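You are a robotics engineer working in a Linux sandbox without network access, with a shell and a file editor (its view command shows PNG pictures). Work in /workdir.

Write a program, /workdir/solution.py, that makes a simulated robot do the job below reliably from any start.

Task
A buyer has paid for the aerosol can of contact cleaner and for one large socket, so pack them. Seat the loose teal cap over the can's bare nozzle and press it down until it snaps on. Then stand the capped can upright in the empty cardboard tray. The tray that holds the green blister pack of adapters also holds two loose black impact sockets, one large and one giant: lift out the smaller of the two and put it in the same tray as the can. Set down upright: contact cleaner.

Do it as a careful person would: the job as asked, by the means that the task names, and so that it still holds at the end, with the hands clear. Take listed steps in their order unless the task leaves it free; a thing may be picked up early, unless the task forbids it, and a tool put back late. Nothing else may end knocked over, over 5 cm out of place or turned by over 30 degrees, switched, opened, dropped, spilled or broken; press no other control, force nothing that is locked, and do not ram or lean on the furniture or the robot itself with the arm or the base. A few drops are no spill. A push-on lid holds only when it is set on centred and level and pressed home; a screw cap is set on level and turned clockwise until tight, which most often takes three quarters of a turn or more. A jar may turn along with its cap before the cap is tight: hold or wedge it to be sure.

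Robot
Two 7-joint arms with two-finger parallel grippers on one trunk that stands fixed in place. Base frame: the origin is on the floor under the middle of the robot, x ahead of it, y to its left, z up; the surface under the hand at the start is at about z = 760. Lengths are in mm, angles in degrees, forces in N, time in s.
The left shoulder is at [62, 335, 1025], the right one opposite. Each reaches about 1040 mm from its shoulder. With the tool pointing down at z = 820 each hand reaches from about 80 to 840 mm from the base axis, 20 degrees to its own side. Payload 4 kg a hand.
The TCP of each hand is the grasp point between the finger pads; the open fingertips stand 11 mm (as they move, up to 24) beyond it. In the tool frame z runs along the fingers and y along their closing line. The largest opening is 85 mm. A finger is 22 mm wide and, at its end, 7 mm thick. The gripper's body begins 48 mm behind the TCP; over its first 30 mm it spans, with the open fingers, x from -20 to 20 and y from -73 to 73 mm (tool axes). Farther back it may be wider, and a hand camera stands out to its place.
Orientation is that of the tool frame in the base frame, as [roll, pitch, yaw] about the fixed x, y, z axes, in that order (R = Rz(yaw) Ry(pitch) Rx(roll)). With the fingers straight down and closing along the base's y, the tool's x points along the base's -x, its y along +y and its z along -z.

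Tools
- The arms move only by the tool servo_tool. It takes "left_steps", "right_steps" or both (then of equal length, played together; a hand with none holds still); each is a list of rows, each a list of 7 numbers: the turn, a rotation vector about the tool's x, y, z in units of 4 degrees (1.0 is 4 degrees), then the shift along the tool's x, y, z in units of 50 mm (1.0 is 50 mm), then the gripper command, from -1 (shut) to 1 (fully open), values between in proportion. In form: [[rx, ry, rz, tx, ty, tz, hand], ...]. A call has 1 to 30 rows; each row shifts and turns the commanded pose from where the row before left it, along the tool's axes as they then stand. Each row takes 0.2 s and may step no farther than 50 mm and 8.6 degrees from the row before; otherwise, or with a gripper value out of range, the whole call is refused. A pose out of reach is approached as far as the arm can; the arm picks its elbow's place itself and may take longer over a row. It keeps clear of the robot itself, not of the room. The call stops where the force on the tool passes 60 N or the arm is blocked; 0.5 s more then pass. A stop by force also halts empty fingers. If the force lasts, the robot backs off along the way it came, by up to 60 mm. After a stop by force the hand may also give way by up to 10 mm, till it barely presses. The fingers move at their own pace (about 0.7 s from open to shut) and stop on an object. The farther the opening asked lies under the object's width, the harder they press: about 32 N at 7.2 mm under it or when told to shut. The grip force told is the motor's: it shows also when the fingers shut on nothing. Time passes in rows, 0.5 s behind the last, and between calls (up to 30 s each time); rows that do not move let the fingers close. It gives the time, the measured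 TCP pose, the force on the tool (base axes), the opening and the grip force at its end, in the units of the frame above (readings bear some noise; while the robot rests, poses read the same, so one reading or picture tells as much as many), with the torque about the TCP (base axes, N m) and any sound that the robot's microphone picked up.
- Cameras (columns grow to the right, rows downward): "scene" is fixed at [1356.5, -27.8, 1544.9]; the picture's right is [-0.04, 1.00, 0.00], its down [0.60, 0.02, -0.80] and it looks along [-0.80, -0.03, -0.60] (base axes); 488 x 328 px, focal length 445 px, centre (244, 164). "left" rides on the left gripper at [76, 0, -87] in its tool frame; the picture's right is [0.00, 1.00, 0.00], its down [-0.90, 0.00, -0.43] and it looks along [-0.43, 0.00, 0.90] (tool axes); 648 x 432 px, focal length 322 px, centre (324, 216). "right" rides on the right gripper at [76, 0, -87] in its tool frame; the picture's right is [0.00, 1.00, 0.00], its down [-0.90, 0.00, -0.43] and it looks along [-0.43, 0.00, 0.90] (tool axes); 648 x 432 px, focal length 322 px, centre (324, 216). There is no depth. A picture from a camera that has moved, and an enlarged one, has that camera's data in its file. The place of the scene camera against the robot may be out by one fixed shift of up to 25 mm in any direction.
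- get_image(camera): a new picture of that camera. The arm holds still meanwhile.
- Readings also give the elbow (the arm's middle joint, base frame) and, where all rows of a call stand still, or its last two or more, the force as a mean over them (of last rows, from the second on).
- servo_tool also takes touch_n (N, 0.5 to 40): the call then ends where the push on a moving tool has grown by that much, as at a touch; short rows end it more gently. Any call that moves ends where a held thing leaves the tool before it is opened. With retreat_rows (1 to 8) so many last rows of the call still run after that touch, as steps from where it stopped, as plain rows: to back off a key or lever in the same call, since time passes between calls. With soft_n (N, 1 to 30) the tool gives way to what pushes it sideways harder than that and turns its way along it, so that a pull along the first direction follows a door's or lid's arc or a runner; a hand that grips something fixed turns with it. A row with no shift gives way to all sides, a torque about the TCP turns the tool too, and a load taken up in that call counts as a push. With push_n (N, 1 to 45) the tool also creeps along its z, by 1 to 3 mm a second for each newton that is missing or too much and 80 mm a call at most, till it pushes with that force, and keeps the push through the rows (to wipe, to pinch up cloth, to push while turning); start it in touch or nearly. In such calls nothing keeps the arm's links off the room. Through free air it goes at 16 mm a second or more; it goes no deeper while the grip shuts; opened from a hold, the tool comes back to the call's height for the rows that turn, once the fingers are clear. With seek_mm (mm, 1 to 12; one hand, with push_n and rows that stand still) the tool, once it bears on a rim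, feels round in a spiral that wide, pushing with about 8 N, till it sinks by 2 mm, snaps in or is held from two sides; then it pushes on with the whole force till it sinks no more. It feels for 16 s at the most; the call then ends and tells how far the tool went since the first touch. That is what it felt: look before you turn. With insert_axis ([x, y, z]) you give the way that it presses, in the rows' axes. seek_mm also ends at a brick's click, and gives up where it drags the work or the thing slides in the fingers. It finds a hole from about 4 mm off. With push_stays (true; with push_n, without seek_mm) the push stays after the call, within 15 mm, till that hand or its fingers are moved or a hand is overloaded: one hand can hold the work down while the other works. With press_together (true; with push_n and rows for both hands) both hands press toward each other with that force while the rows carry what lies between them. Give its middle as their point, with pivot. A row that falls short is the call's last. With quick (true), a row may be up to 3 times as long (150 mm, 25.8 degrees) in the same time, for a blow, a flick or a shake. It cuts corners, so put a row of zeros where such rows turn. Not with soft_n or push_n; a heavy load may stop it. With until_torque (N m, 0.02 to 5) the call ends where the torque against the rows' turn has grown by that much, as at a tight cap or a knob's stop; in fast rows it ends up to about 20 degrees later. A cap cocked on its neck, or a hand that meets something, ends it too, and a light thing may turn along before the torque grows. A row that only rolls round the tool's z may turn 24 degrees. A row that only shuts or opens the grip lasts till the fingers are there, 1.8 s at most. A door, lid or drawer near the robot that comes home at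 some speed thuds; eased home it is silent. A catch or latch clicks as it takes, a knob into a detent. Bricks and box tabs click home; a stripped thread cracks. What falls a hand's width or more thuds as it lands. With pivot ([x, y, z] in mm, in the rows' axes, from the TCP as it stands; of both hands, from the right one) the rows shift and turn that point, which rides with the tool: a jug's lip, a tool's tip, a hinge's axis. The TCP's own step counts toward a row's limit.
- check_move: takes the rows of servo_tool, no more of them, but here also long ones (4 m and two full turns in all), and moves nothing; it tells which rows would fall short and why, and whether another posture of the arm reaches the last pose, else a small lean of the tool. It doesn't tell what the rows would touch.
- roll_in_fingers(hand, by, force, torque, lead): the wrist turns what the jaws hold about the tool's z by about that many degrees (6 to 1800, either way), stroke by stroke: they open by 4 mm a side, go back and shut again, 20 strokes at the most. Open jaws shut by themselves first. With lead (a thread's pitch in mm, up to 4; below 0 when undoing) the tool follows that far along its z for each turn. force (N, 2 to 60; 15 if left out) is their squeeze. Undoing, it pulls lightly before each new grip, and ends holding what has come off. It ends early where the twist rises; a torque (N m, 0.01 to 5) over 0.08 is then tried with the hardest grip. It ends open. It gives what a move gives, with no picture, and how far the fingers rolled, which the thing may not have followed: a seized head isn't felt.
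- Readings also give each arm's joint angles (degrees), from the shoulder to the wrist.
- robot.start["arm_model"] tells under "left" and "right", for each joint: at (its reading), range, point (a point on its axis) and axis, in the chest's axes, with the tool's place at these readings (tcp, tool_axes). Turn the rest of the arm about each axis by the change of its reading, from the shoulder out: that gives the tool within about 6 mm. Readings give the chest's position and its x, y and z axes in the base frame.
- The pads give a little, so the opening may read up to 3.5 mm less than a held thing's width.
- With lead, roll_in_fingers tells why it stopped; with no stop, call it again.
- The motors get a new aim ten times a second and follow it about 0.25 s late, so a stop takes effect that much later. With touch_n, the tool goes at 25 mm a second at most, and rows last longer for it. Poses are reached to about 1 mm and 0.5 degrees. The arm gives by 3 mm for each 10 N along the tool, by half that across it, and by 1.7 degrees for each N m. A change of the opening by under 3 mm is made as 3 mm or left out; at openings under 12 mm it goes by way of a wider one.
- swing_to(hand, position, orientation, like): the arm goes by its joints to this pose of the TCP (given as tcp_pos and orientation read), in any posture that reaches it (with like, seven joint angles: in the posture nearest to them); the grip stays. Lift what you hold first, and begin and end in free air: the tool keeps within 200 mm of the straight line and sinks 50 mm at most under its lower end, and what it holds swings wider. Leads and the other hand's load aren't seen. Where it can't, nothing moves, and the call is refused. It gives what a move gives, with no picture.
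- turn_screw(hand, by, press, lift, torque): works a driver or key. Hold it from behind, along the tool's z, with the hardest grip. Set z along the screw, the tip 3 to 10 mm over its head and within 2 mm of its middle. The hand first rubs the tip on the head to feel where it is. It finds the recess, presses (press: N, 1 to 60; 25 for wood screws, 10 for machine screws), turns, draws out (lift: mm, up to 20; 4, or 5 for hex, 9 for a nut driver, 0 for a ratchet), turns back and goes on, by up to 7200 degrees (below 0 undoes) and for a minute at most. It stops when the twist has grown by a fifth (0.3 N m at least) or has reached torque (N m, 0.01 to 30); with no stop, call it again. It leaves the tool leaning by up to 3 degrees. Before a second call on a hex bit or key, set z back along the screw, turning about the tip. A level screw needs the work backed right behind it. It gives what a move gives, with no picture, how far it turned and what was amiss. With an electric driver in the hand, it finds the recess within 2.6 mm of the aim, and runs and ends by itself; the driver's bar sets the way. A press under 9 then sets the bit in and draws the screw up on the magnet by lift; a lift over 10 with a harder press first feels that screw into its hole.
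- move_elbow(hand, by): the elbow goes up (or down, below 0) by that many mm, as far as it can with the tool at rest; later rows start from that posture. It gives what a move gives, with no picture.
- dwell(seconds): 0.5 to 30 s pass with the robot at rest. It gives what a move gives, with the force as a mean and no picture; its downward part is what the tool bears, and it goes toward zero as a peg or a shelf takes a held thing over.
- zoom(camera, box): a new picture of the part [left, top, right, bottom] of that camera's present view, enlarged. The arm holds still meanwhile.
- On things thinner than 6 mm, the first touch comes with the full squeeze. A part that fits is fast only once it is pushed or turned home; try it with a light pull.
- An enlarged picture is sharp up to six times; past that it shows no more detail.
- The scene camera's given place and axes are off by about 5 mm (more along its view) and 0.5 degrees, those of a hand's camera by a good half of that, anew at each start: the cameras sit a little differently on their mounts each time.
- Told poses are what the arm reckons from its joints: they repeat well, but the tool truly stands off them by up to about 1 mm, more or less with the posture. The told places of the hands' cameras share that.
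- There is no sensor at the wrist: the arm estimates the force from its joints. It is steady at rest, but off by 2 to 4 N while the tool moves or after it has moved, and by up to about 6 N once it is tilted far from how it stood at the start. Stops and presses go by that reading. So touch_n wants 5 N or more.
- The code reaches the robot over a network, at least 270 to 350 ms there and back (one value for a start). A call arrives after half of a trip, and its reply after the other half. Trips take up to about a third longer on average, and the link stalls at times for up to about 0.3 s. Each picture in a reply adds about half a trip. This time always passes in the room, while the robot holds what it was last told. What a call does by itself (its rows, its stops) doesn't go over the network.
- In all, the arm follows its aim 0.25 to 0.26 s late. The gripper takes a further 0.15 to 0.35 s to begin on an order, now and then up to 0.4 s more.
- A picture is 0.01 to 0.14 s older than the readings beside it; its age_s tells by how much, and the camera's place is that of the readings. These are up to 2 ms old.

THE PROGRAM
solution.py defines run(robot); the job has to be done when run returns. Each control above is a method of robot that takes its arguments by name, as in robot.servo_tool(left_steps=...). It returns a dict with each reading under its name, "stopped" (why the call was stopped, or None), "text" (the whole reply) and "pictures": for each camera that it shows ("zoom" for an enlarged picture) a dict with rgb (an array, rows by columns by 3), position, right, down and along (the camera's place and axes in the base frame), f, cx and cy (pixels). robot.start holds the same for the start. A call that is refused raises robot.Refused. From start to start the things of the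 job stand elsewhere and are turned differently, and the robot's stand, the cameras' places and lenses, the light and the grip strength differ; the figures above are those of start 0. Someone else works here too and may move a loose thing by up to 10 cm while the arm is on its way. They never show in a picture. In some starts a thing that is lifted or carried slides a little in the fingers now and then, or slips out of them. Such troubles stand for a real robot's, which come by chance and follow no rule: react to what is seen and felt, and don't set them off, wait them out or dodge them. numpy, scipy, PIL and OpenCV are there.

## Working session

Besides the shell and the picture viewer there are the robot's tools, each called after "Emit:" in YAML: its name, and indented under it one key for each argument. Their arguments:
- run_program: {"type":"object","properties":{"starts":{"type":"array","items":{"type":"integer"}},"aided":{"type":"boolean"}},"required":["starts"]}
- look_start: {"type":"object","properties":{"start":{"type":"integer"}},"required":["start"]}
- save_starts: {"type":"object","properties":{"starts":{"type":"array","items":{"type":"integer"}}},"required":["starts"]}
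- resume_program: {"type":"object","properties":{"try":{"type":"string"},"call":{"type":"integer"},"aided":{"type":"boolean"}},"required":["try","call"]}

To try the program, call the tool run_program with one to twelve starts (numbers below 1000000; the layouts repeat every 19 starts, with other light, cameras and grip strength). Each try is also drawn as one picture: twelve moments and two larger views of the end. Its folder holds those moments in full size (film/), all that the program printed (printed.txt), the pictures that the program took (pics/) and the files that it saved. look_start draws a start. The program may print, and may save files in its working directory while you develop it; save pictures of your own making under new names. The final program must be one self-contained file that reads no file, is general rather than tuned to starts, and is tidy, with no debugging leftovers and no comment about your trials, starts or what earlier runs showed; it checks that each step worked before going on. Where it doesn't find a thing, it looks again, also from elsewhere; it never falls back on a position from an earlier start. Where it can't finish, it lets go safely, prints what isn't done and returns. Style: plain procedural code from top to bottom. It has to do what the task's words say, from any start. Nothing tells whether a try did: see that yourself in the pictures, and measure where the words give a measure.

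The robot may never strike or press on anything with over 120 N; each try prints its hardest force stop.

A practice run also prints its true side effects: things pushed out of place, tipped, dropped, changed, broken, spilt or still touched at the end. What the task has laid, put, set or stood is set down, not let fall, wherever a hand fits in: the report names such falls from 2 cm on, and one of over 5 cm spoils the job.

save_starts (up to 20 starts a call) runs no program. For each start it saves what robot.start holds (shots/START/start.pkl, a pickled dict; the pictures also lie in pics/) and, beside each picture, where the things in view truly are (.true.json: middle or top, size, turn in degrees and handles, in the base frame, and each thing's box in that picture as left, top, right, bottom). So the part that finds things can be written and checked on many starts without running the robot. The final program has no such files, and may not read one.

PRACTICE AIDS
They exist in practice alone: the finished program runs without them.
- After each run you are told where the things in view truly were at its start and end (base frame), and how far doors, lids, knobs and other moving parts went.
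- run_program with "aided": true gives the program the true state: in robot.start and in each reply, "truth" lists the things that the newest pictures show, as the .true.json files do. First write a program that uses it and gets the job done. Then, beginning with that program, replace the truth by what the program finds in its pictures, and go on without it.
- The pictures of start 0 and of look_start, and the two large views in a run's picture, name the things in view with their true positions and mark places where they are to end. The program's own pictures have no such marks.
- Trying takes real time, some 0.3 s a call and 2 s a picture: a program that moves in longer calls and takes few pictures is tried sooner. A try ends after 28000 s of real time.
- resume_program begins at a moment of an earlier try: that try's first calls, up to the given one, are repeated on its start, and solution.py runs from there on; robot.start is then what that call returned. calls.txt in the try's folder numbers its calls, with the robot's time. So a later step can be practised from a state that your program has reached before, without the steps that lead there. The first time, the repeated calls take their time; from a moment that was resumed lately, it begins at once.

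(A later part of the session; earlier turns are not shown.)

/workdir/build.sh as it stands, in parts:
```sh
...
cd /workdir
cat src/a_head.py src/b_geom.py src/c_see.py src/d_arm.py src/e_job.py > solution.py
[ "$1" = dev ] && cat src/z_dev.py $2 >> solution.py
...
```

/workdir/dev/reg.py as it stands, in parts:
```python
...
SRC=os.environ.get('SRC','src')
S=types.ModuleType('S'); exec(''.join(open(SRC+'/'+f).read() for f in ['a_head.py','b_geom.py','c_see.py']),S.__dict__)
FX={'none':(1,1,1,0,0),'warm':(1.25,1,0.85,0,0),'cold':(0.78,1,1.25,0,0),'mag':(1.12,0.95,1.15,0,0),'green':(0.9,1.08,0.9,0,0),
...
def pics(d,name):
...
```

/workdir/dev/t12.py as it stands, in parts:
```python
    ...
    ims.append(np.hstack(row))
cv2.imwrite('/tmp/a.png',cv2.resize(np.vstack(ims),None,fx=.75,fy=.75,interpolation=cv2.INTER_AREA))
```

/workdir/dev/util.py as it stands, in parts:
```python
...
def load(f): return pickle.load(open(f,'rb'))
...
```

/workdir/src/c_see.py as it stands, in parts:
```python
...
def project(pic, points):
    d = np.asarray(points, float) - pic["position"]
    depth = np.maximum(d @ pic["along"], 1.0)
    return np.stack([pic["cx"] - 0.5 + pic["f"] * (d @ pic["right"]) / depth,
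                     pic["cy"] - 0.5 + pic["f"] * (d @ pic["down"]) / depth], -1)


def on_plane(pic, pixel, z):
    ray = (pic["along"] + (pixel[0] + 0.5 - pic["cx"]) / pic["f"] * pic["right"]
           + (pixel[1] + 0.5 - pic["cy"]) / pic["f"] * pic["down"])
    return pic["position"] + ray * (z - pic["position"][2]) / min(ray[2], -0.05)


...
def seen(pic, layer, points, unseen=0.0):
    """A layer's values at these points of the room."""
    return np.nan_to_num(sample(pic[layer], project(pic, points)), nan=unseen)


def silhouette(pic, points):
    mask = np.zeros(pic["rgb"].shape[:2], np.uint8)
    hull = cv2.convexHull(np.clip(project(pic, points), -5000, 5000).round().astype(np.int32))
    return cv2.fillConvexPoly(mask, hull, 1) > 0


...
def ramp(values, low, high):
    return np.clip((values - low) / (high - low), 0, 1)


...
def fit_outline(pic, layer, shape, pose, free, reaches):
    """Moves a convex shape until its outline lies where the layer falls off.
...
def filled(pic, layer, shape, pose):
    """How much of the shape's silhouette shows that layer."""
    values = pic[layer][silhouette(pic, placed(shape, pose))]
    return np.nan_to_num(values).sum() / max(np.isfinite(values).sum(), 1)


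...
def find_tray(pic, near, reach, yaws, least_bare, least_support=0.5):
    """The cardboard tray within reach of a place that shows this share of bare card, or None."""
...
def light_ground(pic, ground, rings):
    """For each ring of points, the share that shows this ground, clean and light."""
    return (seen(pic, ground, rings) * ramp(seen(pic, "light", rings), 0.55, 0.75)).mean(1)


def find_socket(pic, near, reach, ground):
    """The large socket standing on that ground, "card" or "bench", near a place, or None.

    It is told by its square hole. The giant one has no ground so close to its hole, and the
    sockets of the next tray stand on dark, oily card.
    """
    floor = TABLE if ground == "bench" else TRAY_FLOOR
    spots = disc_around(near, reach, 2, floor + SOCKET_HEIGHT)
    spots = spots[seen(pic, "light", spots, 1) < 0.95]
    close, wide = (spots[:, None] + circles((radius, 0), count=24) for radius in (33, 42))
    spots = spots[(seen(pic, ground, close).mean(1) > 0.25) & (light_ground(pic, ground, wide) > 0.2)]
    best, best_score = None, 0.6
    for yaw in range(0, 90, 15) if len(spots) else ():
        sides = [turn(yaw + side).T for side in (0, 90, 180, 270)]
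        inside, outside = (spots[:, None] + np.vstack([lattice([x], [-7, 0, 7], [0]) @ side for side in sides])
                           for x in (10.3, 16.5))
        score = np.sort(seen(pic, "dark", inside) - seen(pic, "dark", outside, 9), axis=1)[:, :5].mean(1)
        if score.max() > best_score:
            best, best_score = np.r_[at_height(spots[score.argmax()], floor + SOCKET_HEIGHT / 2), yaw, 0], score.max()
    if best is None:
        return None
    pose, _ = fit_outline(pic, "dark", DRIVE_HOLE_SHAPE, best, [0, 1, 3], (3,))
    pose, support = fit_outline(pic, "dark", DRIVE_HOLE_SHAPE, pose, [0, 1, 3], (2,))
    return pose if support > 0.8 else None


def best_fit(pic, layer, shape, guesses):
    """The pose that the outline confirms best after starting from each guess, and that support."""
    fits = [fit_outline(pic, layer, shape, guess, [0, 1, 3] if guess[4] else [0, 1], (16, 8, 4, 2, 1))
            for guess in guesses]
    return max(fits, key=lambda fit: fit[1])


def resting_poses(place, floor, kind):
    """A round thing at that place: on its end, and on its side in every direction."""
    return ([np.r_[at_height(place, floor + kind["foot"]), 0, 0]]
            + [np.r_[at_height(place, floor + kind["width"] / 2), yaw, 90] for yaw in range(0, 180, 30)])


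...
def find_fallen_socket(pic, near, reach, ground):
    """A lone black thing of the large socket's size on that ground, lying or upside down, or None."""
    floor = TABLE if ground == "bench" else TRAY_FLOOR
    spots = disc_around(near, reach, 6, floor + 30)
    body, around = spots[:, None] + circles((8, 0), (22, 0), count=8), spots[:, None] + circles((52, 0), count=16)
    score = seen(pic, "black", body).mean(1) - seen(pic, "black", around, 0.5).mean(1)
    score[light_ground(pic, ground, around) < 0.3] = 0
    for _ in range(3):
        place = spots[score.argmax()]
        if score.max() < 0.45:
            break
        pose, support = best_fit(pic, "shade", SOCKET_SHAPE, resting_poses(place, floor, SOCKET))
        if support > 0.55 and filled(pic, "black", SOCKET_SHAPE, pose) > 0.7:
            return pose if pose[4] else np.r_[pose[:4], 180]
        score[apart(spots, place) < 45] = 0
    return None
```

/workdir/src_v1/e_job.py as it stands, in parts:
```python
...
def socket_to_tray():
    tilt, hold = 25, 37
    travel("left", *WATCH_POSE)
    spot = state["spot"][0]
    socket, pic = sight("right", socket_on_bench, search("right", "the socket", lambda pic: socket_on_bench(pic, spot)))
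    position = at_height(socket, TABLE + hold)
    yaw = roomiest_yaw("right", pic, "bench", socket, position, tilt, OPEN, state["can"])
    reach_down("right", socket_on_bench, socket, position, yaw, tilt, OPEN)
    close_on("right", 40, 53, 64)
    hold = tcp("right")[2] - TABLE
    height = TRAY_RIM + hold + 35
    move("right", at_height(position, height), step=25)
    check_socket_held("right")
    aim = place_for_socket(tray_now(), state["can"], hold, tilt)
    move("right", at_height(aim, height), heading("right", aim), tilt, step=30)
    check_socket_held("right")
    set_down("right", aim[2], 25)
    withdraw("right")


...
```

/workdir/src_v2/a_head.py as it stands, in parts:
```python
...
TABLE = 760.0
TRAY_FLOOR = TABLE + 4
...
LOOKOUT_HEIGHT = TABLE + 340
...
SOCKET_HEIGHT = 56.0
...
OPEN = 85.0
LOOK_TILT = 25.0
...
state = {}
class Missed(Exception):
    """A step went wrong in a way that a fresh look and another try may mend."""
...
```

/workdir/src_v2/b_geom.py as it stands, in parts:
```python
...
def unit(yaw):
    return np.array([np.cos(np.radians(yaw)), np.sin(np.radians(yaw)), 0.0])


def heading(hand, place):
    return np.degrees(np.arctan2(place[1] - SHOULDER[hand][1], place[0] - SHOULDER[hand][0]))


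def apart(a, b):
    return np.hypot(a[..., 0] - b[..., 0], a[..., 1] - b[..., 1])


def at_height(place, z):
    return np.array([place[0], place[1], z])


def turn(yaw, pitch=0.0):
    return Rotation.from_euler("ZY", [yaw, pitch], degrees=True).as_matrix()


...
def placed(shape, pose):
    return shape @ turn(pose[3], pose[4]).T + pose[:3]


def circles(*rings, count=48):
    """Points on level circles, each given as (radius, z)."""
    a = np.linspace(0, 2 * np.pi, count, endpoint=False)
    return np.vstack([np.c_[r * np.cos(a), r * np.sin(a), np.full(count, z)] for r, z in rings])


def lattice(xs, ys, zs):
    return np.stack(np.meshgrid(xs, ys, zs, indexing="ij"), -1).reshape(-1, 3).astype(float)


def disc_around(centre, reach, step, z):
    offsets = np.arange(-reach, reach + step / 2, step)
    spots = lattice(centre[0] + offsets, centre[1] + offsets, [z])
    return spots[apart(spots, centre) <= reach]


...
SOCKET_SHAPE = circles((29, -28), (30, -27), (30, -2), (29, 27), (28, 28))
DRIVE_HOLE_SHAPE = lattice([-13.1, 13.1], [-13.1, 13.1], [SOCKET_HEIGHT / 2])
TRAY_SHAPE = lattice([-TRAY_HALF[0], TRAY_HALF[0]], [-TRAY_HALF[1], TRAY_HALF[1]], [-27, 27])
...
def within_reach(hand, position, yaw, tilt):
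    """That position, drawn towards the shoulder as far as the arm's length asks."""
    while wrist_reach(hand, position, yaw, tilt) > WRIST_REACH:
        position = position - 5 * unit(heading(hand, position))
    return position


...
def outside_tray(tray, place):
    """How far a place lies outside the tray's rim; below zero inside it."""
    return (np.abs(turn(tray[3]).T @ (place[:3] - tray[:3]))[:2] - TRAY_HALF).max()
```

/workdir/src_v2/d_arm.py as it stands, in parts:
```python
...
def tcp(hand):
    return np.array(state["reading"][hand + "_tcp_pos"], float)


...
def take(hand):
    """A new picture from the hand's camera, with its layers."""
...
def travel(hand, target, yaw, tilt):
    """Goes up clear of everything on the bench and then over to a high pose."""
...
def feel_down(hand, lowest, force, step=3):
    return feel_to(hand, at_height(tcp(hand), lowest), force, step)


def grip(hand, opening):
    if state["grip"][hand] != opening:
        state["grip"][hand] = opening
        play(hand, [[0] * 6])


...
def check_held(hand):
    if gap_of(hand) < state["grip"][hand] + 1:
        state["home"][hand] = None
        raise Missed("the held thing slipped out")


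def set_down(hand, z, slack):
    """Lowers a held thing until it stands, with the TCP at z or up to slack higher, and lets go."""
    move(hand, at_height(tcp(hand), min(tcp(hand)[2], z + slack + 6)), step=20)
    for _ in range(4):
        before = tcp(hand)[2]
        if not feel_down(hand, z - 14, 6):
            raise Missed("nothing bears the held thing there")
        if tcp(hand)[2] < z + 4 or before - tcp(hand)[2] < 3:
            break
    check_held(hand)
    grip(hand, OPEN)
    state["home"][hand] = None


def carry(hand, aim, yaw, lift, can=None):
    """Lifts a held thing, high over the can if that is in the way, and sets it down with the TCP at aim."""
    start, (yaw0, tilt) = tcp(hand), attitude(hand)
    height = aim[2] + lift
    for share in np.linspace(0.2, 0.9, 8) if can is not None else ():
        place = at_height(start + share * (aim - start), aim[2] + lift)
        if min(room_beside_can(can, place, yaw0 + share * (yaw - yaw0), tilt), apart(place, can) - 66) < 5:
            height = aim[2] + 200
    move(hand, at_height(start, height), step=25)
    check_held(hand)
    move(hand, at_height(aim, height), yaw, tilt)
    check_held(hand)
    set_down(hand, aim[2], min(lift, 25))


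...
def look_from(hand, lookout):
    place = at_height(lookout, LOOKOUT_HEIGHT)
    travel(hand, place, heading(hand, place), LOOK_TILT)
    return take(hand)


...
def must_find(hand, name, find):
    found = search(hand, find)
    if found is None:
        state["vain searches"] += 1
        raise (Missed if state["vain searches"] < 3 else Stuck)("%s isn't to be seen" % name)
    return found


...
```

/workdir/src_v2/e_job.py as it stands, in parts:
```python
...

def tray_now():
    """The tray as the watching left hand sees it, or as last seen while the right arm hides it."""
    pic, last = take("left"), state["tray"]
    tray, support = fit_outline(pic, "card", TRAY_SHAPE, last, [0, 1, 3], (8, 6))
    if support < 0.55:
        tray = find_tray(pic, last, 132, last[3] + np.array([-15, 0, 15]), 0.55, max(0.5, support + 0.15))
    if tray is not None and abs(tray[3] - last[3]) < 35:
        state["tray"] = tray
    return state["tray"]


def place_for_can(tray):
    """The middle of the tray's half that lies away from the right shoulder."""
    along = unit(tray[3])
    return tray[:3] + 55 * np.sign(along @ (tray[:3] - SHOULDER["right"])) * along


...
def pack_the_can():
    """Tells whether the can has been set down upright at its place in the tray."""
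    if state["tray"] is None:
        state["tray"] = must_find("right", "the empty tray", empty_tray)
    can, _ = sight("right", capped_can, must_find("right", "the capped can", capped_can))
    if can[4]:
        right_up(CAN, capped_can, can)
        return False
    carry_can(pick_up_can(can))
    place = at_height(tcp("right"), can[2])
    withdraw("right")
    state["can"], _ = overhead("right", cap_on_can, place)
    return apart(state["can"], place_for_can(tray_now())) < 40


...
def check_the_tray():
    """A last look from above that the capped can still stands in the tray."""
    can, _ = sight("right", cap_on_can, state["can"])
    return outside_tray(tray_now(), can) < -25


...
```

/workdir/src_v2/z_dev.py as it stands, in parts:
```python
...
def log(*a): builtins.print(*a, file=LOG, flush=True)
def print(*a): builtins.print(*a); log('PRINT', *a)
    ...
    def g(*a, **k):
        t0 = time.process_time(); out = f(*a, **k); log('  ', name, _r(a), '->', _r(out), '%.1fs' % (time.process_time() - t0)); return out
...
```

```bash
cd /workdir && python - <<'E'
import json
d=json.load(open('/workdir/shots/0/pics/000_scene.true.json'))
d=d if isinstance(d,list) else [v for v in d.values() if isinstance(v,list)][0]
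for t in d:
    if 'giant' in t['name'] or 'large' in t['name'] or 'blister' in t['name'] or 'adapter' in t['name'] and 'pack' in t['name']: print(t)
E
cat > dev/t14.py <<'E'
import sys,os; sys.path.insert(0,'dev')
os.environ['MAXP']='70'
from reg import *
# features of the large and the giant socket in left pictures over the source tray
def feats(pic,pose):
    p,s=S.fit_outline(pic,'dark',S.DRIVE_HOLE_SHAPE,pose,[0,1,3],(3,)); p,s=S.fit_outline(pic,'dark',S.DRIVE_HOLE_SHAPE,p,[0,1,3],(2,))
    _,so=S.fit_outline(pic,'shade',S.SOCKET_SHAPE,p,[0,1],(3,2))
    inner=S.silhouette(pic,S.placed(S.SOCKET_SHAPE*[1.1,1.1,1],p)); outer=S.silhouette(pic,S.placed(S.SOCKET_SHAPE*[1.45,1.45,1],p))&~inner
    L=pic['light']; body=np.nanmedian(L[S.silhouette(pic,S.placed(S.SOCKET_SHAPE,p))])
    ring=L[outer]; lg=(pic['card']*S.ramp(L,0.55,0.75))[outer]
    return s,so,np.nansum(lg)/max(np.isfinite(lg).sum(),1),np.nanpercentile(ring,70)/body
def one(job):
    d,name=job; P=pics(d,name); out=[]
    first=np.array(next(l for l in open(d+'/log.txt') if 'truth sock' in l).split('[')[1].split(']')[0].split(),float)
    for l in open(d+'/log.txt'):
        m=re.match(r"\s+find_socket \['(pic\d+)', .*'card'\] -> (\[.*\])",l)
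        if not m or m[1] not in P: continue
        pic=P[m[1]]
        if pic['position'][1]<0 or np.abs(pic['T']['sock']['c']-first).max()>3: continue
        large=np.r_[first,38,0]; top=first+[-76,39,56]
        giant=np.r_[S.on_plane(pic,S.project(pic,top),820)-[0,0,28],58,0]
        def near(g):
            best=None
            for dx in (-3,0,3):
                for dy in (-3,0,3):
                    f=feats(pic,g+[dx,dy,0,0,0])
                    if best is None or f[0]>best[0]: best=f
                    if f[0]>.95: return f
            return best
        out.append((near(large),near(giant),d,m[1]))
    return out
if __name__=='__main__':
  import warnings; warnings.simplefilter('ignore')
  for name in sys.argv[1].split(','):
    with Pool(2) as p: res=sum(p.map(one,[(d,name) for d in sys.argv[2:]]),[])
    for k,n in enumerate(('large','giant')):
        a=np.array([r[k] for r in res]); a=a[a[:,0]>.8]
        print(name,n,len(a),'of',len(res))
        for j,f in enumerate(('hole','outline','ground','ratio')): print('    ',f,np.nanpercentile(a[:,j],[0,2,10,50,90,98,100]).round(2))
E
time python dev/t14.py none,warm runs/029_* runs/026_start{4[6-9],5*} runs/021_*
```

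```text
{'name': 'large impact socket', 'centre': [637.0, 275.0, 792.0], 'size': [60.0, 60.0, 56.0], 'yaw': -52.0, 'tilt': 0, 'foot_top_z': [764.0, 820.0], 'box': [378, 222, 408, 258]}
none large 134 of 134
     hole [0.96 0.98 1.   1.   1.   1.   1.  ]
     outline [0.37 0.38 0.41 0.48 0.69 0.9  0.96]
     ground [0.34 0.36 0.4  0.46 0.51 0.55 0.57]
     ratio [1.24 1.26 1.3  1.4  1.59 1.77 1.91]
none giant 105 of 134
     hole [0.81 0.81 0.89 1.   1.   1.   1.  ]
     outline [0.   0.   0.   0.   0.15 0.32 0.35]
     ground [0.   0.   0.   0.02 0.03 0.05 0.13]
     ratio [0.74 0.75 0.76 0.8  0.84 1.05 1.12]
warm large 134 of 134
     hole [0.96 0.98 1.   1.   1.   1.   1.  ]
     outline [0.37 0.38 0.41 0.49 0.69 0.9  0.96]
     ground [0.34 0.37 0.41 0.46 0.52 0.57 0.59]
     ratio [1.25 1.26 1.3  1.4  1.59 1.78 1.91]
warm giant 104 of 134
     hole [0.81 0.82 0.9  1.   1.   1.   1.  ]
     outline [0.   0.   0.   0.   0.16 0.32 0.35]
     ground [0.   0.   0.   0.02 0.04 0.11 0.38]
     ratio [0.74 0.75 0.76 0.8  0.83 1.06 1.11]
real	1m19.882s
user	2m10.705s
sys	0m12.326s
```

```bash
cd /workdir && python - <<'E'
import sys; sys.path.insert(0,'dev'); from sub import *
cut('c_see.py','def find_socket(','def best_fit(','''def stands_free(pic, ground, pose):
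    """Whether lighter ground shows close round the outline of a large socket at that pose."""
    body, collar, surround = (silhouette(pic, placed(SOCKET_SHAPE * [k, k, 1], pose)) for k in (1, 1.1, 1.45))
    light = np.nan_to_num(pic["light"])
    shown = (pic[ground] * (light > 1.15 * np.median(light[body])))[surround & ~collar]
    return np.nansum(shown) > 0.25 * np.isfinite(shown).sum()


def find_socket(pic, near, reach, ground):
    """The large socket standing on that ground, "card" or "bench", near a place, or None.

    It is told by its square hole. The giant one has no ground so close to its hole, and the
    sockets of the next tray stand on dark, oily card.
    """
    floor = TABLE if ground == "bench" else TRAY_FLOOR
    spots = disc_around(near, reach, 2, floor + SOCKET_HEIGHT)
    spots = spots[seen(pic, "light", spots, 1) < 0.95]
    close, wide = (spots[:, None] + circles((radius, 0), count=24) for radius in (33, 42))
    spots = spots[(seen(pic, ground, close).mean(1) > 0.25) & (light_ground(pic, ground, wide) > 0.2)]
    if not len(spots):
        return None
    yaws, scores = np.arange(0, 90, 15), []
    for yaw in yaws:
        sides = [turn(yaw + side).T for side in (0, 90, 180, 270)]
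        inside, outside = (spots[:, None] + np.vstack([lattice([x], [-7, 0, 7], [0]) @ side for side in sides])
                           for x in (10.3, 16.5))
        scores.append(np.sort(seen(pic, "dark", inside) - seen(pic, "dark", outside, 9), axis=1)[:, :5].mean(1))
    scores = np.array(scores)
    while scores.max() > 0.6:
        way, place = np.unravel_index(scores.argmax(), scores.shape)
        pose = np.r_[at_height(spots[place], floor + SOCKET_HEIGHT / 2), yaws[way], 0]
        pose, _ = fit_outline(pic, "dark", DRIVE_HOLE_SHAPE, pose, [0, 1, 3], (3,))
        pose, support = fit_outline(pic, "dark", DRIVE_HOLE_SHAPE, pose, [0, 1, 3], (2,))
        if support > 0.8 and stands_free(pic, ground, pose):
            return pose
        scores[:, apart(spots, spots[place]) < 25] = 0
    return None


''')
sub('c_see.py','''        if support > 0.55 and filled(pic, "black", SOCKET_SHAPE, pose) > 0.7:
''','''        if support > 0.55 and support + filled(pic, "black", SOCKET_SHAPE, pose) > 1.3:
''')
E
cat > dev/t15.py <<'E'
import sys,os; sys.path.insert(0,'dev')
os.environ['MAXP']='200'
import reg
from reg import *
# socket finders against the truth, on all logged calls
def one(job):
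    d,name=job; P=pics(d,name); out=[]
    for l in open(d+'/log.txt'):
        m=re.match(r"\s+(find_socket|find_fallen_socket) (\[.*\]) -> (.*) [\d.]+s$",l)
        if not m: continue
        a=eval(m[2]); old=eval(m[3])
        if a[0] not in P or 'sock' not in P[a[0]]['T']: continue
        pic=P[a[0]]; t=pic['T']['sock']['c']
        new=getattr(S,m[1])(pic,np.array(a[1],float),*a[2:])
        k=lambda p: 'none' if p is None else 'ok' if np.hypot(p[0]-t[0],p[1]-t[1])<25 else 'bad'
        out.append((m[1],k(old),k(new),d[5:].replace('start',''),a[0][3:]))
    return out
if __name__=='__main__':
  for name in sys.argv[1].split(','):
    with Pool(2) as p: res=sum(p.map(one,[(d,name) for d in sys.argv[2:] if os.path.exists(d+'/log.txt')]),[])
    for key in sorted({r[:3] for r in res}):
        rs=[r for r in res if r[:3]==key]
        print(name,*key,len(rs),' '.join('%s:%s'%r[3:] for r in rs)[:200] if key[1]!=key[2] or key[2]=='bad' else '')
E
time timeout 570 python dev/t15.py none runs/029_* runs/026_* runs/020_* runs/021_start{19,21,25} runs/022_*
```

```text
none find_fallen_socket bad bad 5 029_534:51 029_534:58 029_534:68 029_534:80 029_534:92
none find_fallen_socket bad none 1 022_35:72
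none find_fallen_socket none none 157 
none find_fallen_socket none ok 7 029_534:45 029_534:48 029_534:55 029_534:62 029_534:65 029_534:77 029_534:89
none find_fallen_socket ok none 3 026_51:57 026_51:86 022_35:53
none find_fallen_socket ok ok 94 
none find_socket bad bad 4 029_521:36 029_534:61 026_51:62 026_51:74
none find_socket bad ok 4 029_45:34 029_45:36 029_45:41 029_45:43
none find_socket none bad 1 022_36:79
none find_socket none none 266 
none find_socket ok ok 202 
real	2m44.561s
user	3m59.964s
sys	0m13.543s
```

```bash
cd /workdir && cat > dev/t16.py <<'E'
import sys,os; sys.path.insert(0,'dev')
os.environ['MAXP']='200'
from reg import *
ims=[]; cache={}
for a in sys.argv[1:]:
    d,n=a.split(':'); d='runs/'+d.replace('_','_start')
    if d not in cache: cache={d:pics(d,'none')}
    pic=cache[d]['pic'+n]; im=np.ascontiguousarray(pic['rgb'][...,::-1])
    for l in open(d+'/log.txt'):
        m=re.match(r"\s+(find_socket|find_fallen_socket) (\[.*\]) -> (.*) [\d.]+s$",l)
        if not m or eval(m[2])[0]!='pic'+n: continue
        b=eval(m[2]); old=eval(m[3]); new=getattr(S,m[1])(pic,np.array(b[1],float),*b[2:])
        if old is not None or new is not None: print(a,m[1],b[3],old,None if new is None else new.round(),pic['T']['sock']['c'],pic['T']['sock']['tilt'])
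        for p,c in ((old,(255,0,0)),(new,(0,0,255))):
            if p is not None: cv2.polylines(im,[cv2.convexHull(S.project(pic,S.placed(S.SOCKET_SHAPE,np.array(p))).round().astype(np.int32))],True,c,1)
    cv2.putText(im,a,(3,14),0,.5,(0,255,255),1); ims.append(im)
while len(ims)%3: ims.append(ims[0]*0)
cv2.imwrite('/tmp/a.png',cv2.resize(np.vstack([np.hstack(ims[i:i+3]) for i in range(0,len(ims),3)]),None,fx=.8,fy=.8,interpolation=cv2.INTER_AREA))
E
python dev/t16.py 029_521:36 026_51:57 026_51:62 026_51:86 022_36:79 029_534:51
```

```text
029_521:36 find_socket bench [623.1, -175.1, 788.0, 55.0, 0.0] [ 623. -175.  788.   55.    0.] [ 595. -172.  788.] 0
026_51:57 find_fallen_socket bench [487.8, -568.3, 788.0, 0.0, 180.0] None [ 490. -567.  788.] 180
026_51:62 find_socket bench [488.8, -574.4, 788.0, 10.7, 0.0] [ 489. -574.  788.   11.    0.] [ 488. -626.  789.] 90
026_51:86 find_fallen_socket bench [463.2, -697.1, 788.0, 0.0, 180.0] None [ 465. -696.  788.] 0
022_36:79 find_socket card None [828. 472. 792.  88.   0.] [650. 231. 793.] 90
022_36:79 find_fallen_socket card [650.4, 231.9, 794.0, 64.0, 90.0] [650. 232. 794.  64.  90.] [650. 231. 793.] 90
029_534:51 find_fallen_socket bench [396.9, -633.1, 790.0, 56.7, 90.0] [ 397. -633.  790.   57.   90.] [ 807. -334.  794.] 92
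```

View /tmp/a.png

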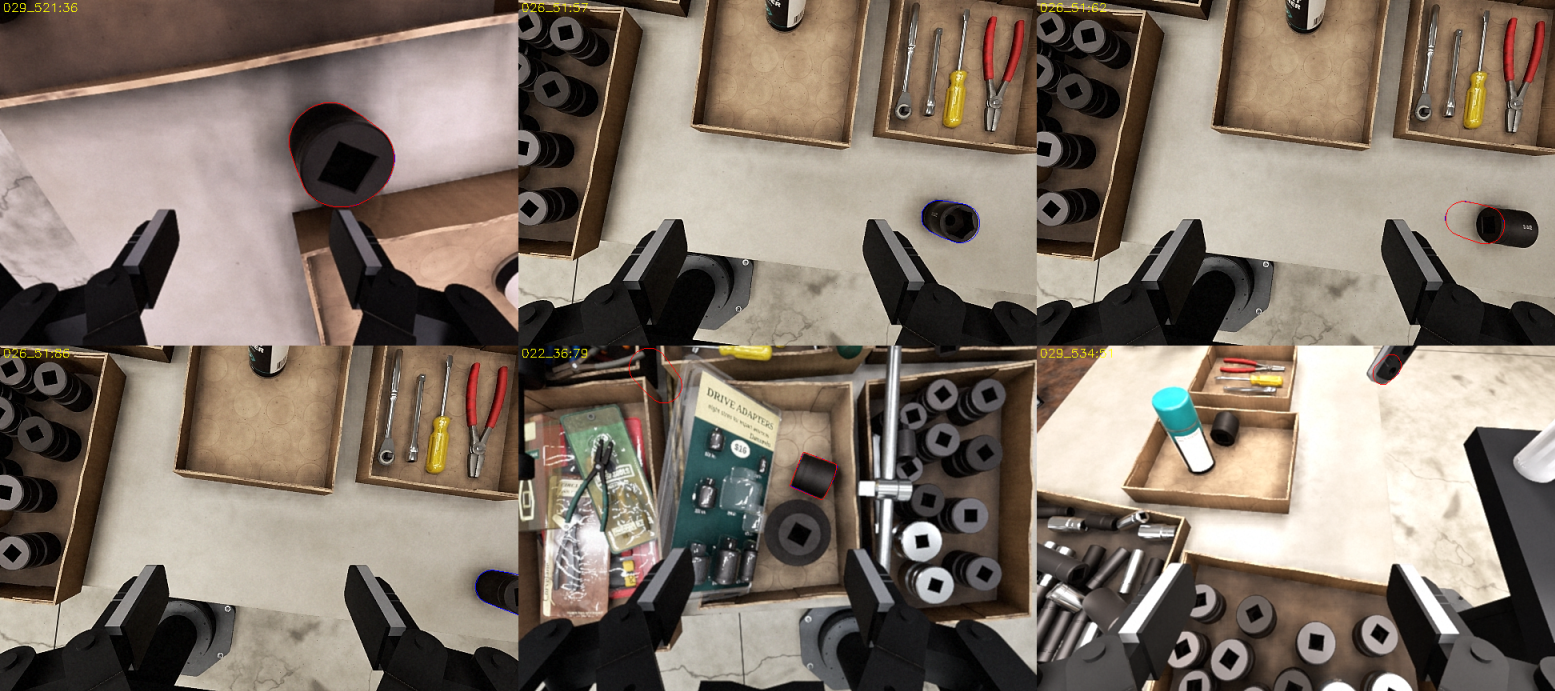

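```bash
cd /workdir && cat > dev/t13.py <<'E'
import sys,os; sys.path.insert(0,'dev')
os.environ['MAXP']='90'
from reg import *
P=pics('runs/026_start51','none')
for n in (57,86):
    pic=P['pic%d'%n]; near=np.array([560,-330]); 
    spots = S.disc_around(near, 420, 6, 790)
    body, around = spots[:, None] + S.circles((8, 0), (22, 0), count=8), spots[:, None] + S.circles((52, 0), count=16)
    score = S.seen(pic, "black", body).mean(1) - S.seen(pic, "black", around, 0.5).mean(1)
    score[S.light_ground(pic, 'bench', around) < 0.3] = 0
    for _ in range(3):
        place=spots[score.argmax()]
        fits=[S.fit_outline(pic,'shade',S.SOCKET_SHAPE,g,[0,1,3] if g[4] else [0,1],(16,8,4,2,1)) for g in S.resting_poses(place,760,S.SOCKET)]
        print(n,place,score.max().round(2),[(f[0][:2].round().tolist(),round(f[1],2)) for f in fits[:3]])
        score[S.apart(spots,place)<45]=0
E
python dev/t13.py
```

```text
57 [ 350. -222.  790.] 0.69 [([344.0, -230.0], np.float64(0.32)), ([346.0, -230.0], np.float64(0.45)), ([344.0, -223.0], np.float64(0.22))]
57 [ 500. -600.  790.] 0.66 [([485.0, -611.0], np.float64(0.22)), ([482.0, -598.0], np.float64(0.25)), ([483.0, -598.0], np.float64(0.22))]
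57 [ 650. -468.  790.] 0.27 [([658.0, -465.0], np.float64(0.28)), ([656.0, -481.0], np.float64(0.43)), ([656.0, -481.0], np.float64(0.43))]
86 [ 350. -222.  790.] 0.68 [([344.0, -231.0], np.float64(0.34)), ([347.0, -230.0], np.float64(0.48)), ([347.0, -230.0], np.float64(0.48))]
86 [ 458. -702.  790.] 0.33 [([463.0, -697.0], np.float64(0.61)), ([465.0, -685.0], np.float64(0.49)), ([463.0, -695.0], np.float64(0.6))]
86 [ 650. -468.  790.] 0.28 [([659.0, -465.0], np.float64(0.28)), ([656.0, -481.0], np.float64(0.44)), ([656.0, -481.0], np.float64(0.44))]
```

```bash
cd /workdir && grep -h -c "find_tray.* 132" runs/02*/log.txt | paste -sd+ | bc; grep "find_tray.* 132" runs/02*/log.txt | grep -v "> None" | sed -e 's/\.0\b//g' -e 's/, / /g' | cut -c1-190 | head -20; echo; grep "find_tray.* 300" runs/02[169]*/log.txt | sed -e 's/\.0\b//g' -e 's/, / /g' -e 's/\[750.*0.9\]//' -e 's/log.txt: *find_tray//' | cut -c6-100
```

```text
runs/029_start534/log.txt:   find_tray ['pic20' [762.5 -300 787 -89.6 0] 132 [-104.6 -89.6 -74.6] 0.6 0.6] -> [849 -300.5 787 -90 0] 0.2s

021_start19/ ['pic10'  -> None 0.8s
021_start19/ ['pic11'  -> [800.8 -308.2 787 0 0] 1.1s
021_start21/ ['pic10'  -> None 0.6s
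021_start21/ ['pic11'  -> [797.1 -260.1 787 0.1 0] 1.0s
021_start23/ ['pic10'  -> None 0.9s
021_start23/ ['pic11'  -> [849.7 -361.1 787 -0.4 0] 0.5s
021_start25/ ['pic10'  -> None 0.6s
021_start25/ ['pic11'  -> [874.1 -385.1 787 3.2 0] 1.1s
021_start29/ ['pic10'  -> [749.5 -361.9 787 -0.1 0] 1.1s
021_start31/ ['pic10'  -> None 0.9s
021_start31/ ['pic11'  -> None 1.1s
021_start31/ ['pic12'  -> [800.6 -312.6 787 -0.9 0] 1.0s
021_start32/ ['pic10'  -> None 0.7s
021_start32/ ['pic11'  -> [754.2 -265.7 787 -0.2 0] 1.0s
021_start34/ ['pic10'  -> [749.3 -310.7 787 -0.4 0] 0.6s
026_start45/ ['pic10'  -> None 0.6s
026_start45/ ['pic11'  -> None 0.8s
026_start45/ ['pic12'  -> [848.1 -312.4 787 -0.3 0] 0.9s
026_start46/ ['pic10'  -> [749.5 -358.5 787 -0 0] 0.7s
026_start47/ ['pic10'  -> None 0.7s
026_start47/ ['pic11'  -> [802.6 -261.8 787 -0.4 0] 1.1s
026_start48/ ['pic10'  -> [748.7 -360.5 787 -0.3 0] 0.8s
026_start49/ ['pic10'  -> None 0.7s
026_start49/ ['pic11'  -> [849.5 -258 787 -0.1 0] 0.7s
026_start50/ ['pic10'  -> [798.3 -311.1 787 -0.2 0] 0.6s
026_start51/ ['pic10'  -> [747 -261.5 787 -0.1 0] 0.6s
026_start52/ ['pic14'  -> [749.7 -358.7 787 0.2 0] 0.6s
029_start45/ ['pic10'  -> None 0.9s
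029_start45/ ['pic11'  -> [849.3 -304.3 787 -0.1 0] 1.2s
029_start501/ ['pic10'  -> None 0.9s
029_start501/ ['pic11'  -> [845.3 -304.9 787 0.4 0] 1.0s
029_start521/ ['pic10'  -> [745.5 -360.7 787 -0.7 0] 0.9s
029_start523/ ['pic10'  -> [749.2 -361.4 787 -0.3 0] 1.0s
029_start524/ ['pic10'  -> None 1.0s
029_start524/ ['pic11'  -> [847.3 -251.9 787 0.4 0] 1.0s
029_start534/ ['pic10'  -> None 1.0s
029_start534/ ['pic11'  -> [762.1 -300.1 787 -89.6 0] 1.0sbash: bc: command not found
```

```bash
cd /workdir && python - <<'E'
import sys; sys.path.insert(0,'dev'); from sub import *
sub('c_see.py','''    while scores.max() > 0.6:
        way, place = np.unravel_index(scores.argmax(), scores.shape)
''','''    while scores.max() > 0.6:
        way, place = np.unravel_index(scores.argmax(), scores.shape)
''')
sub('c_see.py','''        if support > 0.8 and stands_free(pic, ground, pose):
''','''        if support > 0.8 and stands_free(pic, ground, pose) and filled(pic, "black", SOCKET_SHAPE, pose) > 0.4:
''')
sub('c_see.py','''        place = spots[score.argmax()]
        if score.max() < 0.45:
            break
''','''        if score.max() < 0.45:
            break
        place = spots[(apart(spots, spots[score.argmax()]) < 50) & (score > score.max() - 0.2)].mean(0)
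''')
sub('d_arm.py','''    place = at_height(lookout, LOOKOUT_HEIGHT)
    travel(hand, place, heading(hand, place), LOOK_TILT)
''','''    pose = heading(hand, lookout), LOOK_TILT
    travel(hand, within_reach(hand, at_height(lookout, LOOKOUT_HEIGHT), *pose), *pose)
''')
cut('d_arm.py','def set_down(','def carry(','''def set_down(hand, z, slack):
    """Lowers a held thing until it stands, with the TCP at z or up to slack higher, and lets go."""
    for force, step in ((10, 5), (6, 3), (6, 3), (6, 3), (6, 3)):
        before = tcp(hand)[2]
        lowest = z - 14 if force == 6 else z + 12
        if force == 6 and not feel_down(hand, lowest, force, step):
            raise Missed("nothing bears the held thing there")
''')
cut('d_arm.py','def set_down(','def carry(','''def set_down(hand, z, slack):
    """Lowers a held thing until it stands, with the TCP at z or up to slack higher, and lets go."""
    for _ in range(6):
        before = tcp(hand)[2]
        if not feel_down(hand, z - 14, 6, step=5 if before > z + 40 else 3):
            raise Missed("nothing bears the held thing there")
        if tcp(hand)[2] < z + 4 or before - tcp(hand)[2] < 3:
            break
    check_held(hand)
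    if tcp(hand)[2] > z + slack + 6:
        raise Missed("the held thing came down on something")
    grip(hand, OPEN)
    state["home"][hand] = None


''')
cut('e_job.py','def tray_now():','def place_for_can(','''def measure_tray():
    """The tray from straight above, where its outline merges with no other tray's."""
    near = must_find("right", "the empty tray", empty_tray) if state["tray"] is None else state["tray"]
    pic = look_from("right", near[:3] - 110 * unit(heading("right", near)))
    tray = find_tray(pic, near, 132, range(-90, 90, 15), 0.7, 0.7)
    if tray is not None:
        state["tray"] = tray
    if state["tray"] is None:
        raise Missed("the tray isn't where it was seen")
    return state["tray"]


def tray_now():
    """The tray as last measured, unless the watching left hand sees that it has been moved."""
    pic, last = take("left"), state["tray"]
    _, support = fit_outline(pic, "card", TRAY_SHAPE, last, [0, 1, 3], (8, 6))
    if support < 0.55:
        tray = find_tray(pic, last, 132, last[3] + np.array([-15, 0, 15]), 0.55, max(0.55, support + 0.2))
        if tray is not None and apart(tray, last) > 20 and abs(tray[3] - last[3]) < 35:
            state["tray"] = tray
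    return state["tray"]


''')
sub('e_job.py','''    if state["tray"] is None:
        state["tray"] = must_find("right", "the empty tray", empty_tray)
    can, _''','''    measure_tray()
    can, _''')
sub('e_job.py','''    return apart(state["can"], place_for_can(tray_now())) < 40''','''    return apart(state["can"], place_for_can(measure_tray())) < 40''')
sub('e_job.py','''    return outside_tray(tray_now(), can) < -25''','''    return outside_tray(measure_tray(), can) < -25''')
E
grep -n "set_down(" src/*.py; grep -h -B3 -A3 "TOUCH\|changed by" runs/026_start46/log.txt | sed -e 's/\.0\b//g' -e 's/, / /g' -e 's/J \[[^]]*\]//' | cut -c1-110 | sed -n 1,70p
```

```text
src/d_arm.py:142:def set_down(hand, z, slack):
src/d_arm.py:169:    set_down(hand, aim[2], min(lift, 25))
src/d_arm.py:190:        set_down(hand, place[2], 70)
src/d_arm.py:344:    set_down("right", TABLE + edge, 0)
src/e_job.py:175:            set_down("right", (TRAY_FLOOR if within else TABLE) + depth, 8)
src/e_job.py:178:            set_down("right", TRAY_FLOOR + depth, 10)
src/e_job.py:279:    set_down("left", TABLE + hold, 25)
    t42 r [528.8 -242.7 966.3] [11.2 0.1] F [-0.6 0.8 -0.1] gap 62.1 10.7  el 1401  
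        truth lid [ 529. -242.  958.] tilt 0 yaw -84
   find_bare_can ['pic9'] -> None 0.0s
    t46.9 r [528.7 -243.3 921.6] [11.2 0.1] F [-1.3 -1.1 2.9] gap 65.6 23.1  el 1392 : the force on the tool c
        truth lid [ 529. -243.  914.] tilt 0 yaw -84
    t48.5 r [528.7 -243.3 921.7] [11.2 0.1] F [-0.9 -1 2.4] gap 65.6 35  el 1392  
    t52 r [530.3 -242.6 913.9] [11.5 0.4] F [-2.3 0.7 1.6] gap 65.3 34.3  el 1390 : the force on the tool chan
        truth can [ 529. -243.  841.] tilt 1 yaw 85
        truth lid [ 529. -242.  913.] tilt 1 yaw -87
    t53.7 r [529.3 -243.1 913.8] [11 -0.2] F [-1.3 1.6 0.6] gap 85.1 0.1  el 1389  
--
    t92.1 r [798.1 -355.5 870.7] [-1.5 70] F [-1.7 -0.6 -3.7] gap 65.3 35.7  el 1272  
        truth can [ 800. -355.  861.] tilt 0 yaw 27
        truth lid [ 800. -355.  933.] tilt 0 yaw -145
    t94.7 r [799 -355.7 854.2] [-1.5 69.9] F [-2.7 -2.6 -1.7] gap 65.3 35.6  el 1259  the force on the tool ch
        truth can [ 801. -356.  844.] tilt 0 yaw 27
        truth lid [ 801. -355.  916.] tilt 0 yaw -145
    t96.2 r [798.5 -355.6 854.2] [-1.4 69.9] F [-2.1 -2.2 -1.4] gap 85.1 0.1  el 1259  
--
        truth sock [ 570. -171.  875.] tilt 0 yaw -36
    t149.2 l [569.5 -170.6 835.7] [-44.9 10.2] F [0.8 -0.4 -5.7] gap 58.2 34.9  el 1234  
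        truth sock [ 570. -171.  820.] tilt 0 yaw -35
    t152.8 l [569 -170.9 804.4] [-44.9 10.1] F [-0.4 0.2 -4] gap 58.2 34.7  el 1221  the force on the tool cha
        truth sock [ 570. -172.  788.] tilt 0 yaw -35
    t154.4 l [569.1 -171 804.6] [-44.9 10.1] F [-0.2 -0.2 0.8] gap 85.1 0.1  el 1221  
    t156.7 l [560 -161.6 873.6] [-44.9 10.2] F [1.4 -1 -0.6] gap 85.1 0.2  el 1260  
--
        truth sock [ 668. -397.  859.] tilt 0 yaw -116
    t190.1 r [667.8 -397.3 837.6] [-6.1 0.1] F [-1.1 -0.2 -7.8] gap 59.2 36  el 1283  
        truth sock [ 668. -397.  823.] tilt 1 yaw -116
    t193.6 r [668.9 -397.8 806] [-6.1 0] F [-0.9 -1.1 -4.7] gap 59.2 35.7  el 1269 : the force on the tool cha
        truth sock [ 668. -398.  792.] tilt 0 yaw -116
    t195.2 r [667.9 -397.2 806.1] [-6.1 -0] F [-0.2 -2.7 1] gap 85.1 0.2  el 1269  
   carry ['right' [668.2 -397.4 806.6] -5.9 68 [800.8 -355 917 0 0]] -> None 0.0s
```

```bash
cd /workdir && python - <<'E'
import sys; sys.path.insert(0,'dev'); from sub import *
cut('d_arm.py','def set_down(','def carry(','''def set_down(hand, z, slack=30):
    """Lowers a held thing until it stands, with the TCP at z or up to slack higher, and lets go.

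    A touch higher up counts once two more pushes have got no farther.
    """
    heights = [np.inf]
    for _ in range(8):
        heights.append(tcp(hand)[2])
        if not feel_down(hand, z - 14, 6, step=5 if heights[-1] > z + 100 else 3):
            raise Missed("nothing bears the held thing there")
        if tcp(hand)[2] < z + 4 or heights[-2] - tcp(hand)[2] < 4:
            break
    check_held(hand)
    if tcp(hand)[2] > z + slack:
        raise Missed("the held thing came down on something")
    grip(hand, OPEN)
    state["home"][hand] = None


''')
sub('d_arm.py','set_down(hand, aim[2], min(lift, 25))','set_down(hand, aim[2])')
sub('d_arm.py','set_down(hand, place[2], 70)','set_down(hand, place[2], np.inf)')
sub('d_arm.py','set_down("right", TABLE + edge, 0)','set_down("right", TABLE + edge)')
sub('e_job.py','TABLE) + depth, 8)','TABLE) + depth)')
sub('e_job.py','TRAY_FLOOR + depth, 10)','TRAY_FLOOR + depth)')
sub('e_job.py','TABLE + hold, 25)','TABLE + hold)')
E
./build.sh dev; timeout 570 python dev/t15.py none runs/029_* runs/026_* runs/020_* runs/021_start{19,21,25} runs/022_*; dev/lg.sh 026_start51 392 402 | cut -c1-150
```

```text
1315 solution.py
none find_fallen_socket bad bad 5 029_534:51 029_534:58 029_534:68 029_534:80 029_534:92
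none find_fallen_socket bad none 1 022_35:72
none find_fallen_socket none none 157 
none find_fallen_socket none ok 7 029_534:45 029_534:48 029_534:55 029_534:62 029_534:65 029_534:77 029_534:89
none find_fallen_socket ok none 2 026_51:86 022_35:53
none find_fallen_socket ok ok 95 
none find_socket bad bad 1 029_521:36
none find_socket bad none 3 029_534:61 026_51:62 026_51:74
none find_socket bad ok 4 029_45:34 029_45:36 029_45:41 029_45:43
none find_socket none none 267 
none find_socket ok ok 202 
    t568.3 r [468.6 -677.3 795.2] [-89.6 -35.4] F [0.3 0 1.3] gap 85.3 0.1 J [-60 69 -24 49 -2 91 -43] el 1175  
        truth sock [ 465. -696.  788.] tilt 0 yaw -76
   tip_over ['socket' [467.6 -619.6 790 90.2 90] 270.2 28] -> None 0.0s
    t571.3 r [468.1 -718.9 851.9] [-89.7 -35] F [1.8 1.5 1.8] gap 85.3 0 J [-60 71 -22 33 -2 104 -43] el 1167  
    t573.1 r [466.7 -718.1 954.7] [-89.7 -34.9] F [-0.3 0.7 0.9] gap 85.3 0 J [-59 67 -29 23 1 117 -48] el 1191  
    t574.2 r [466.7 -717.3 958.4] [-89.8 -34.9] F [0.6 -0.1 1.4] gap 85.3 0 J [-59 67 -29 23 1 118 -48] el 1193  
    t575.3 r [465.9 -716.6 964.2] [-90.3 -34.4] F [1 0.6 2.3] gap 85.3 0 J [-60 66 -29 24 1 117 -49] el 1200  
PRINT Trying again: the right hand can't reach its aim
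    t576.4 r [466.6 -717.1 964.8] [-90.3 -34.4] F [0.2 0.8 1.8] gap 85.3 0.1 J [-59 66 -29 24 1 117 -49] el 1199  
    t577.4 r [464.9 -716 969.4] [-90.3 -34.4] F [0.1 1.7 2] gap 85.3 0.1 J [-60 65 -29 24 1 118 -49] el 1202  
    t578.5 r [465.1 -715.9 975.7] [-90.7 -34] F [-1 0.5 0.6] gap 85.3 0.1 J [-60 65 -35 24 5 117 -51] el 1205  
```

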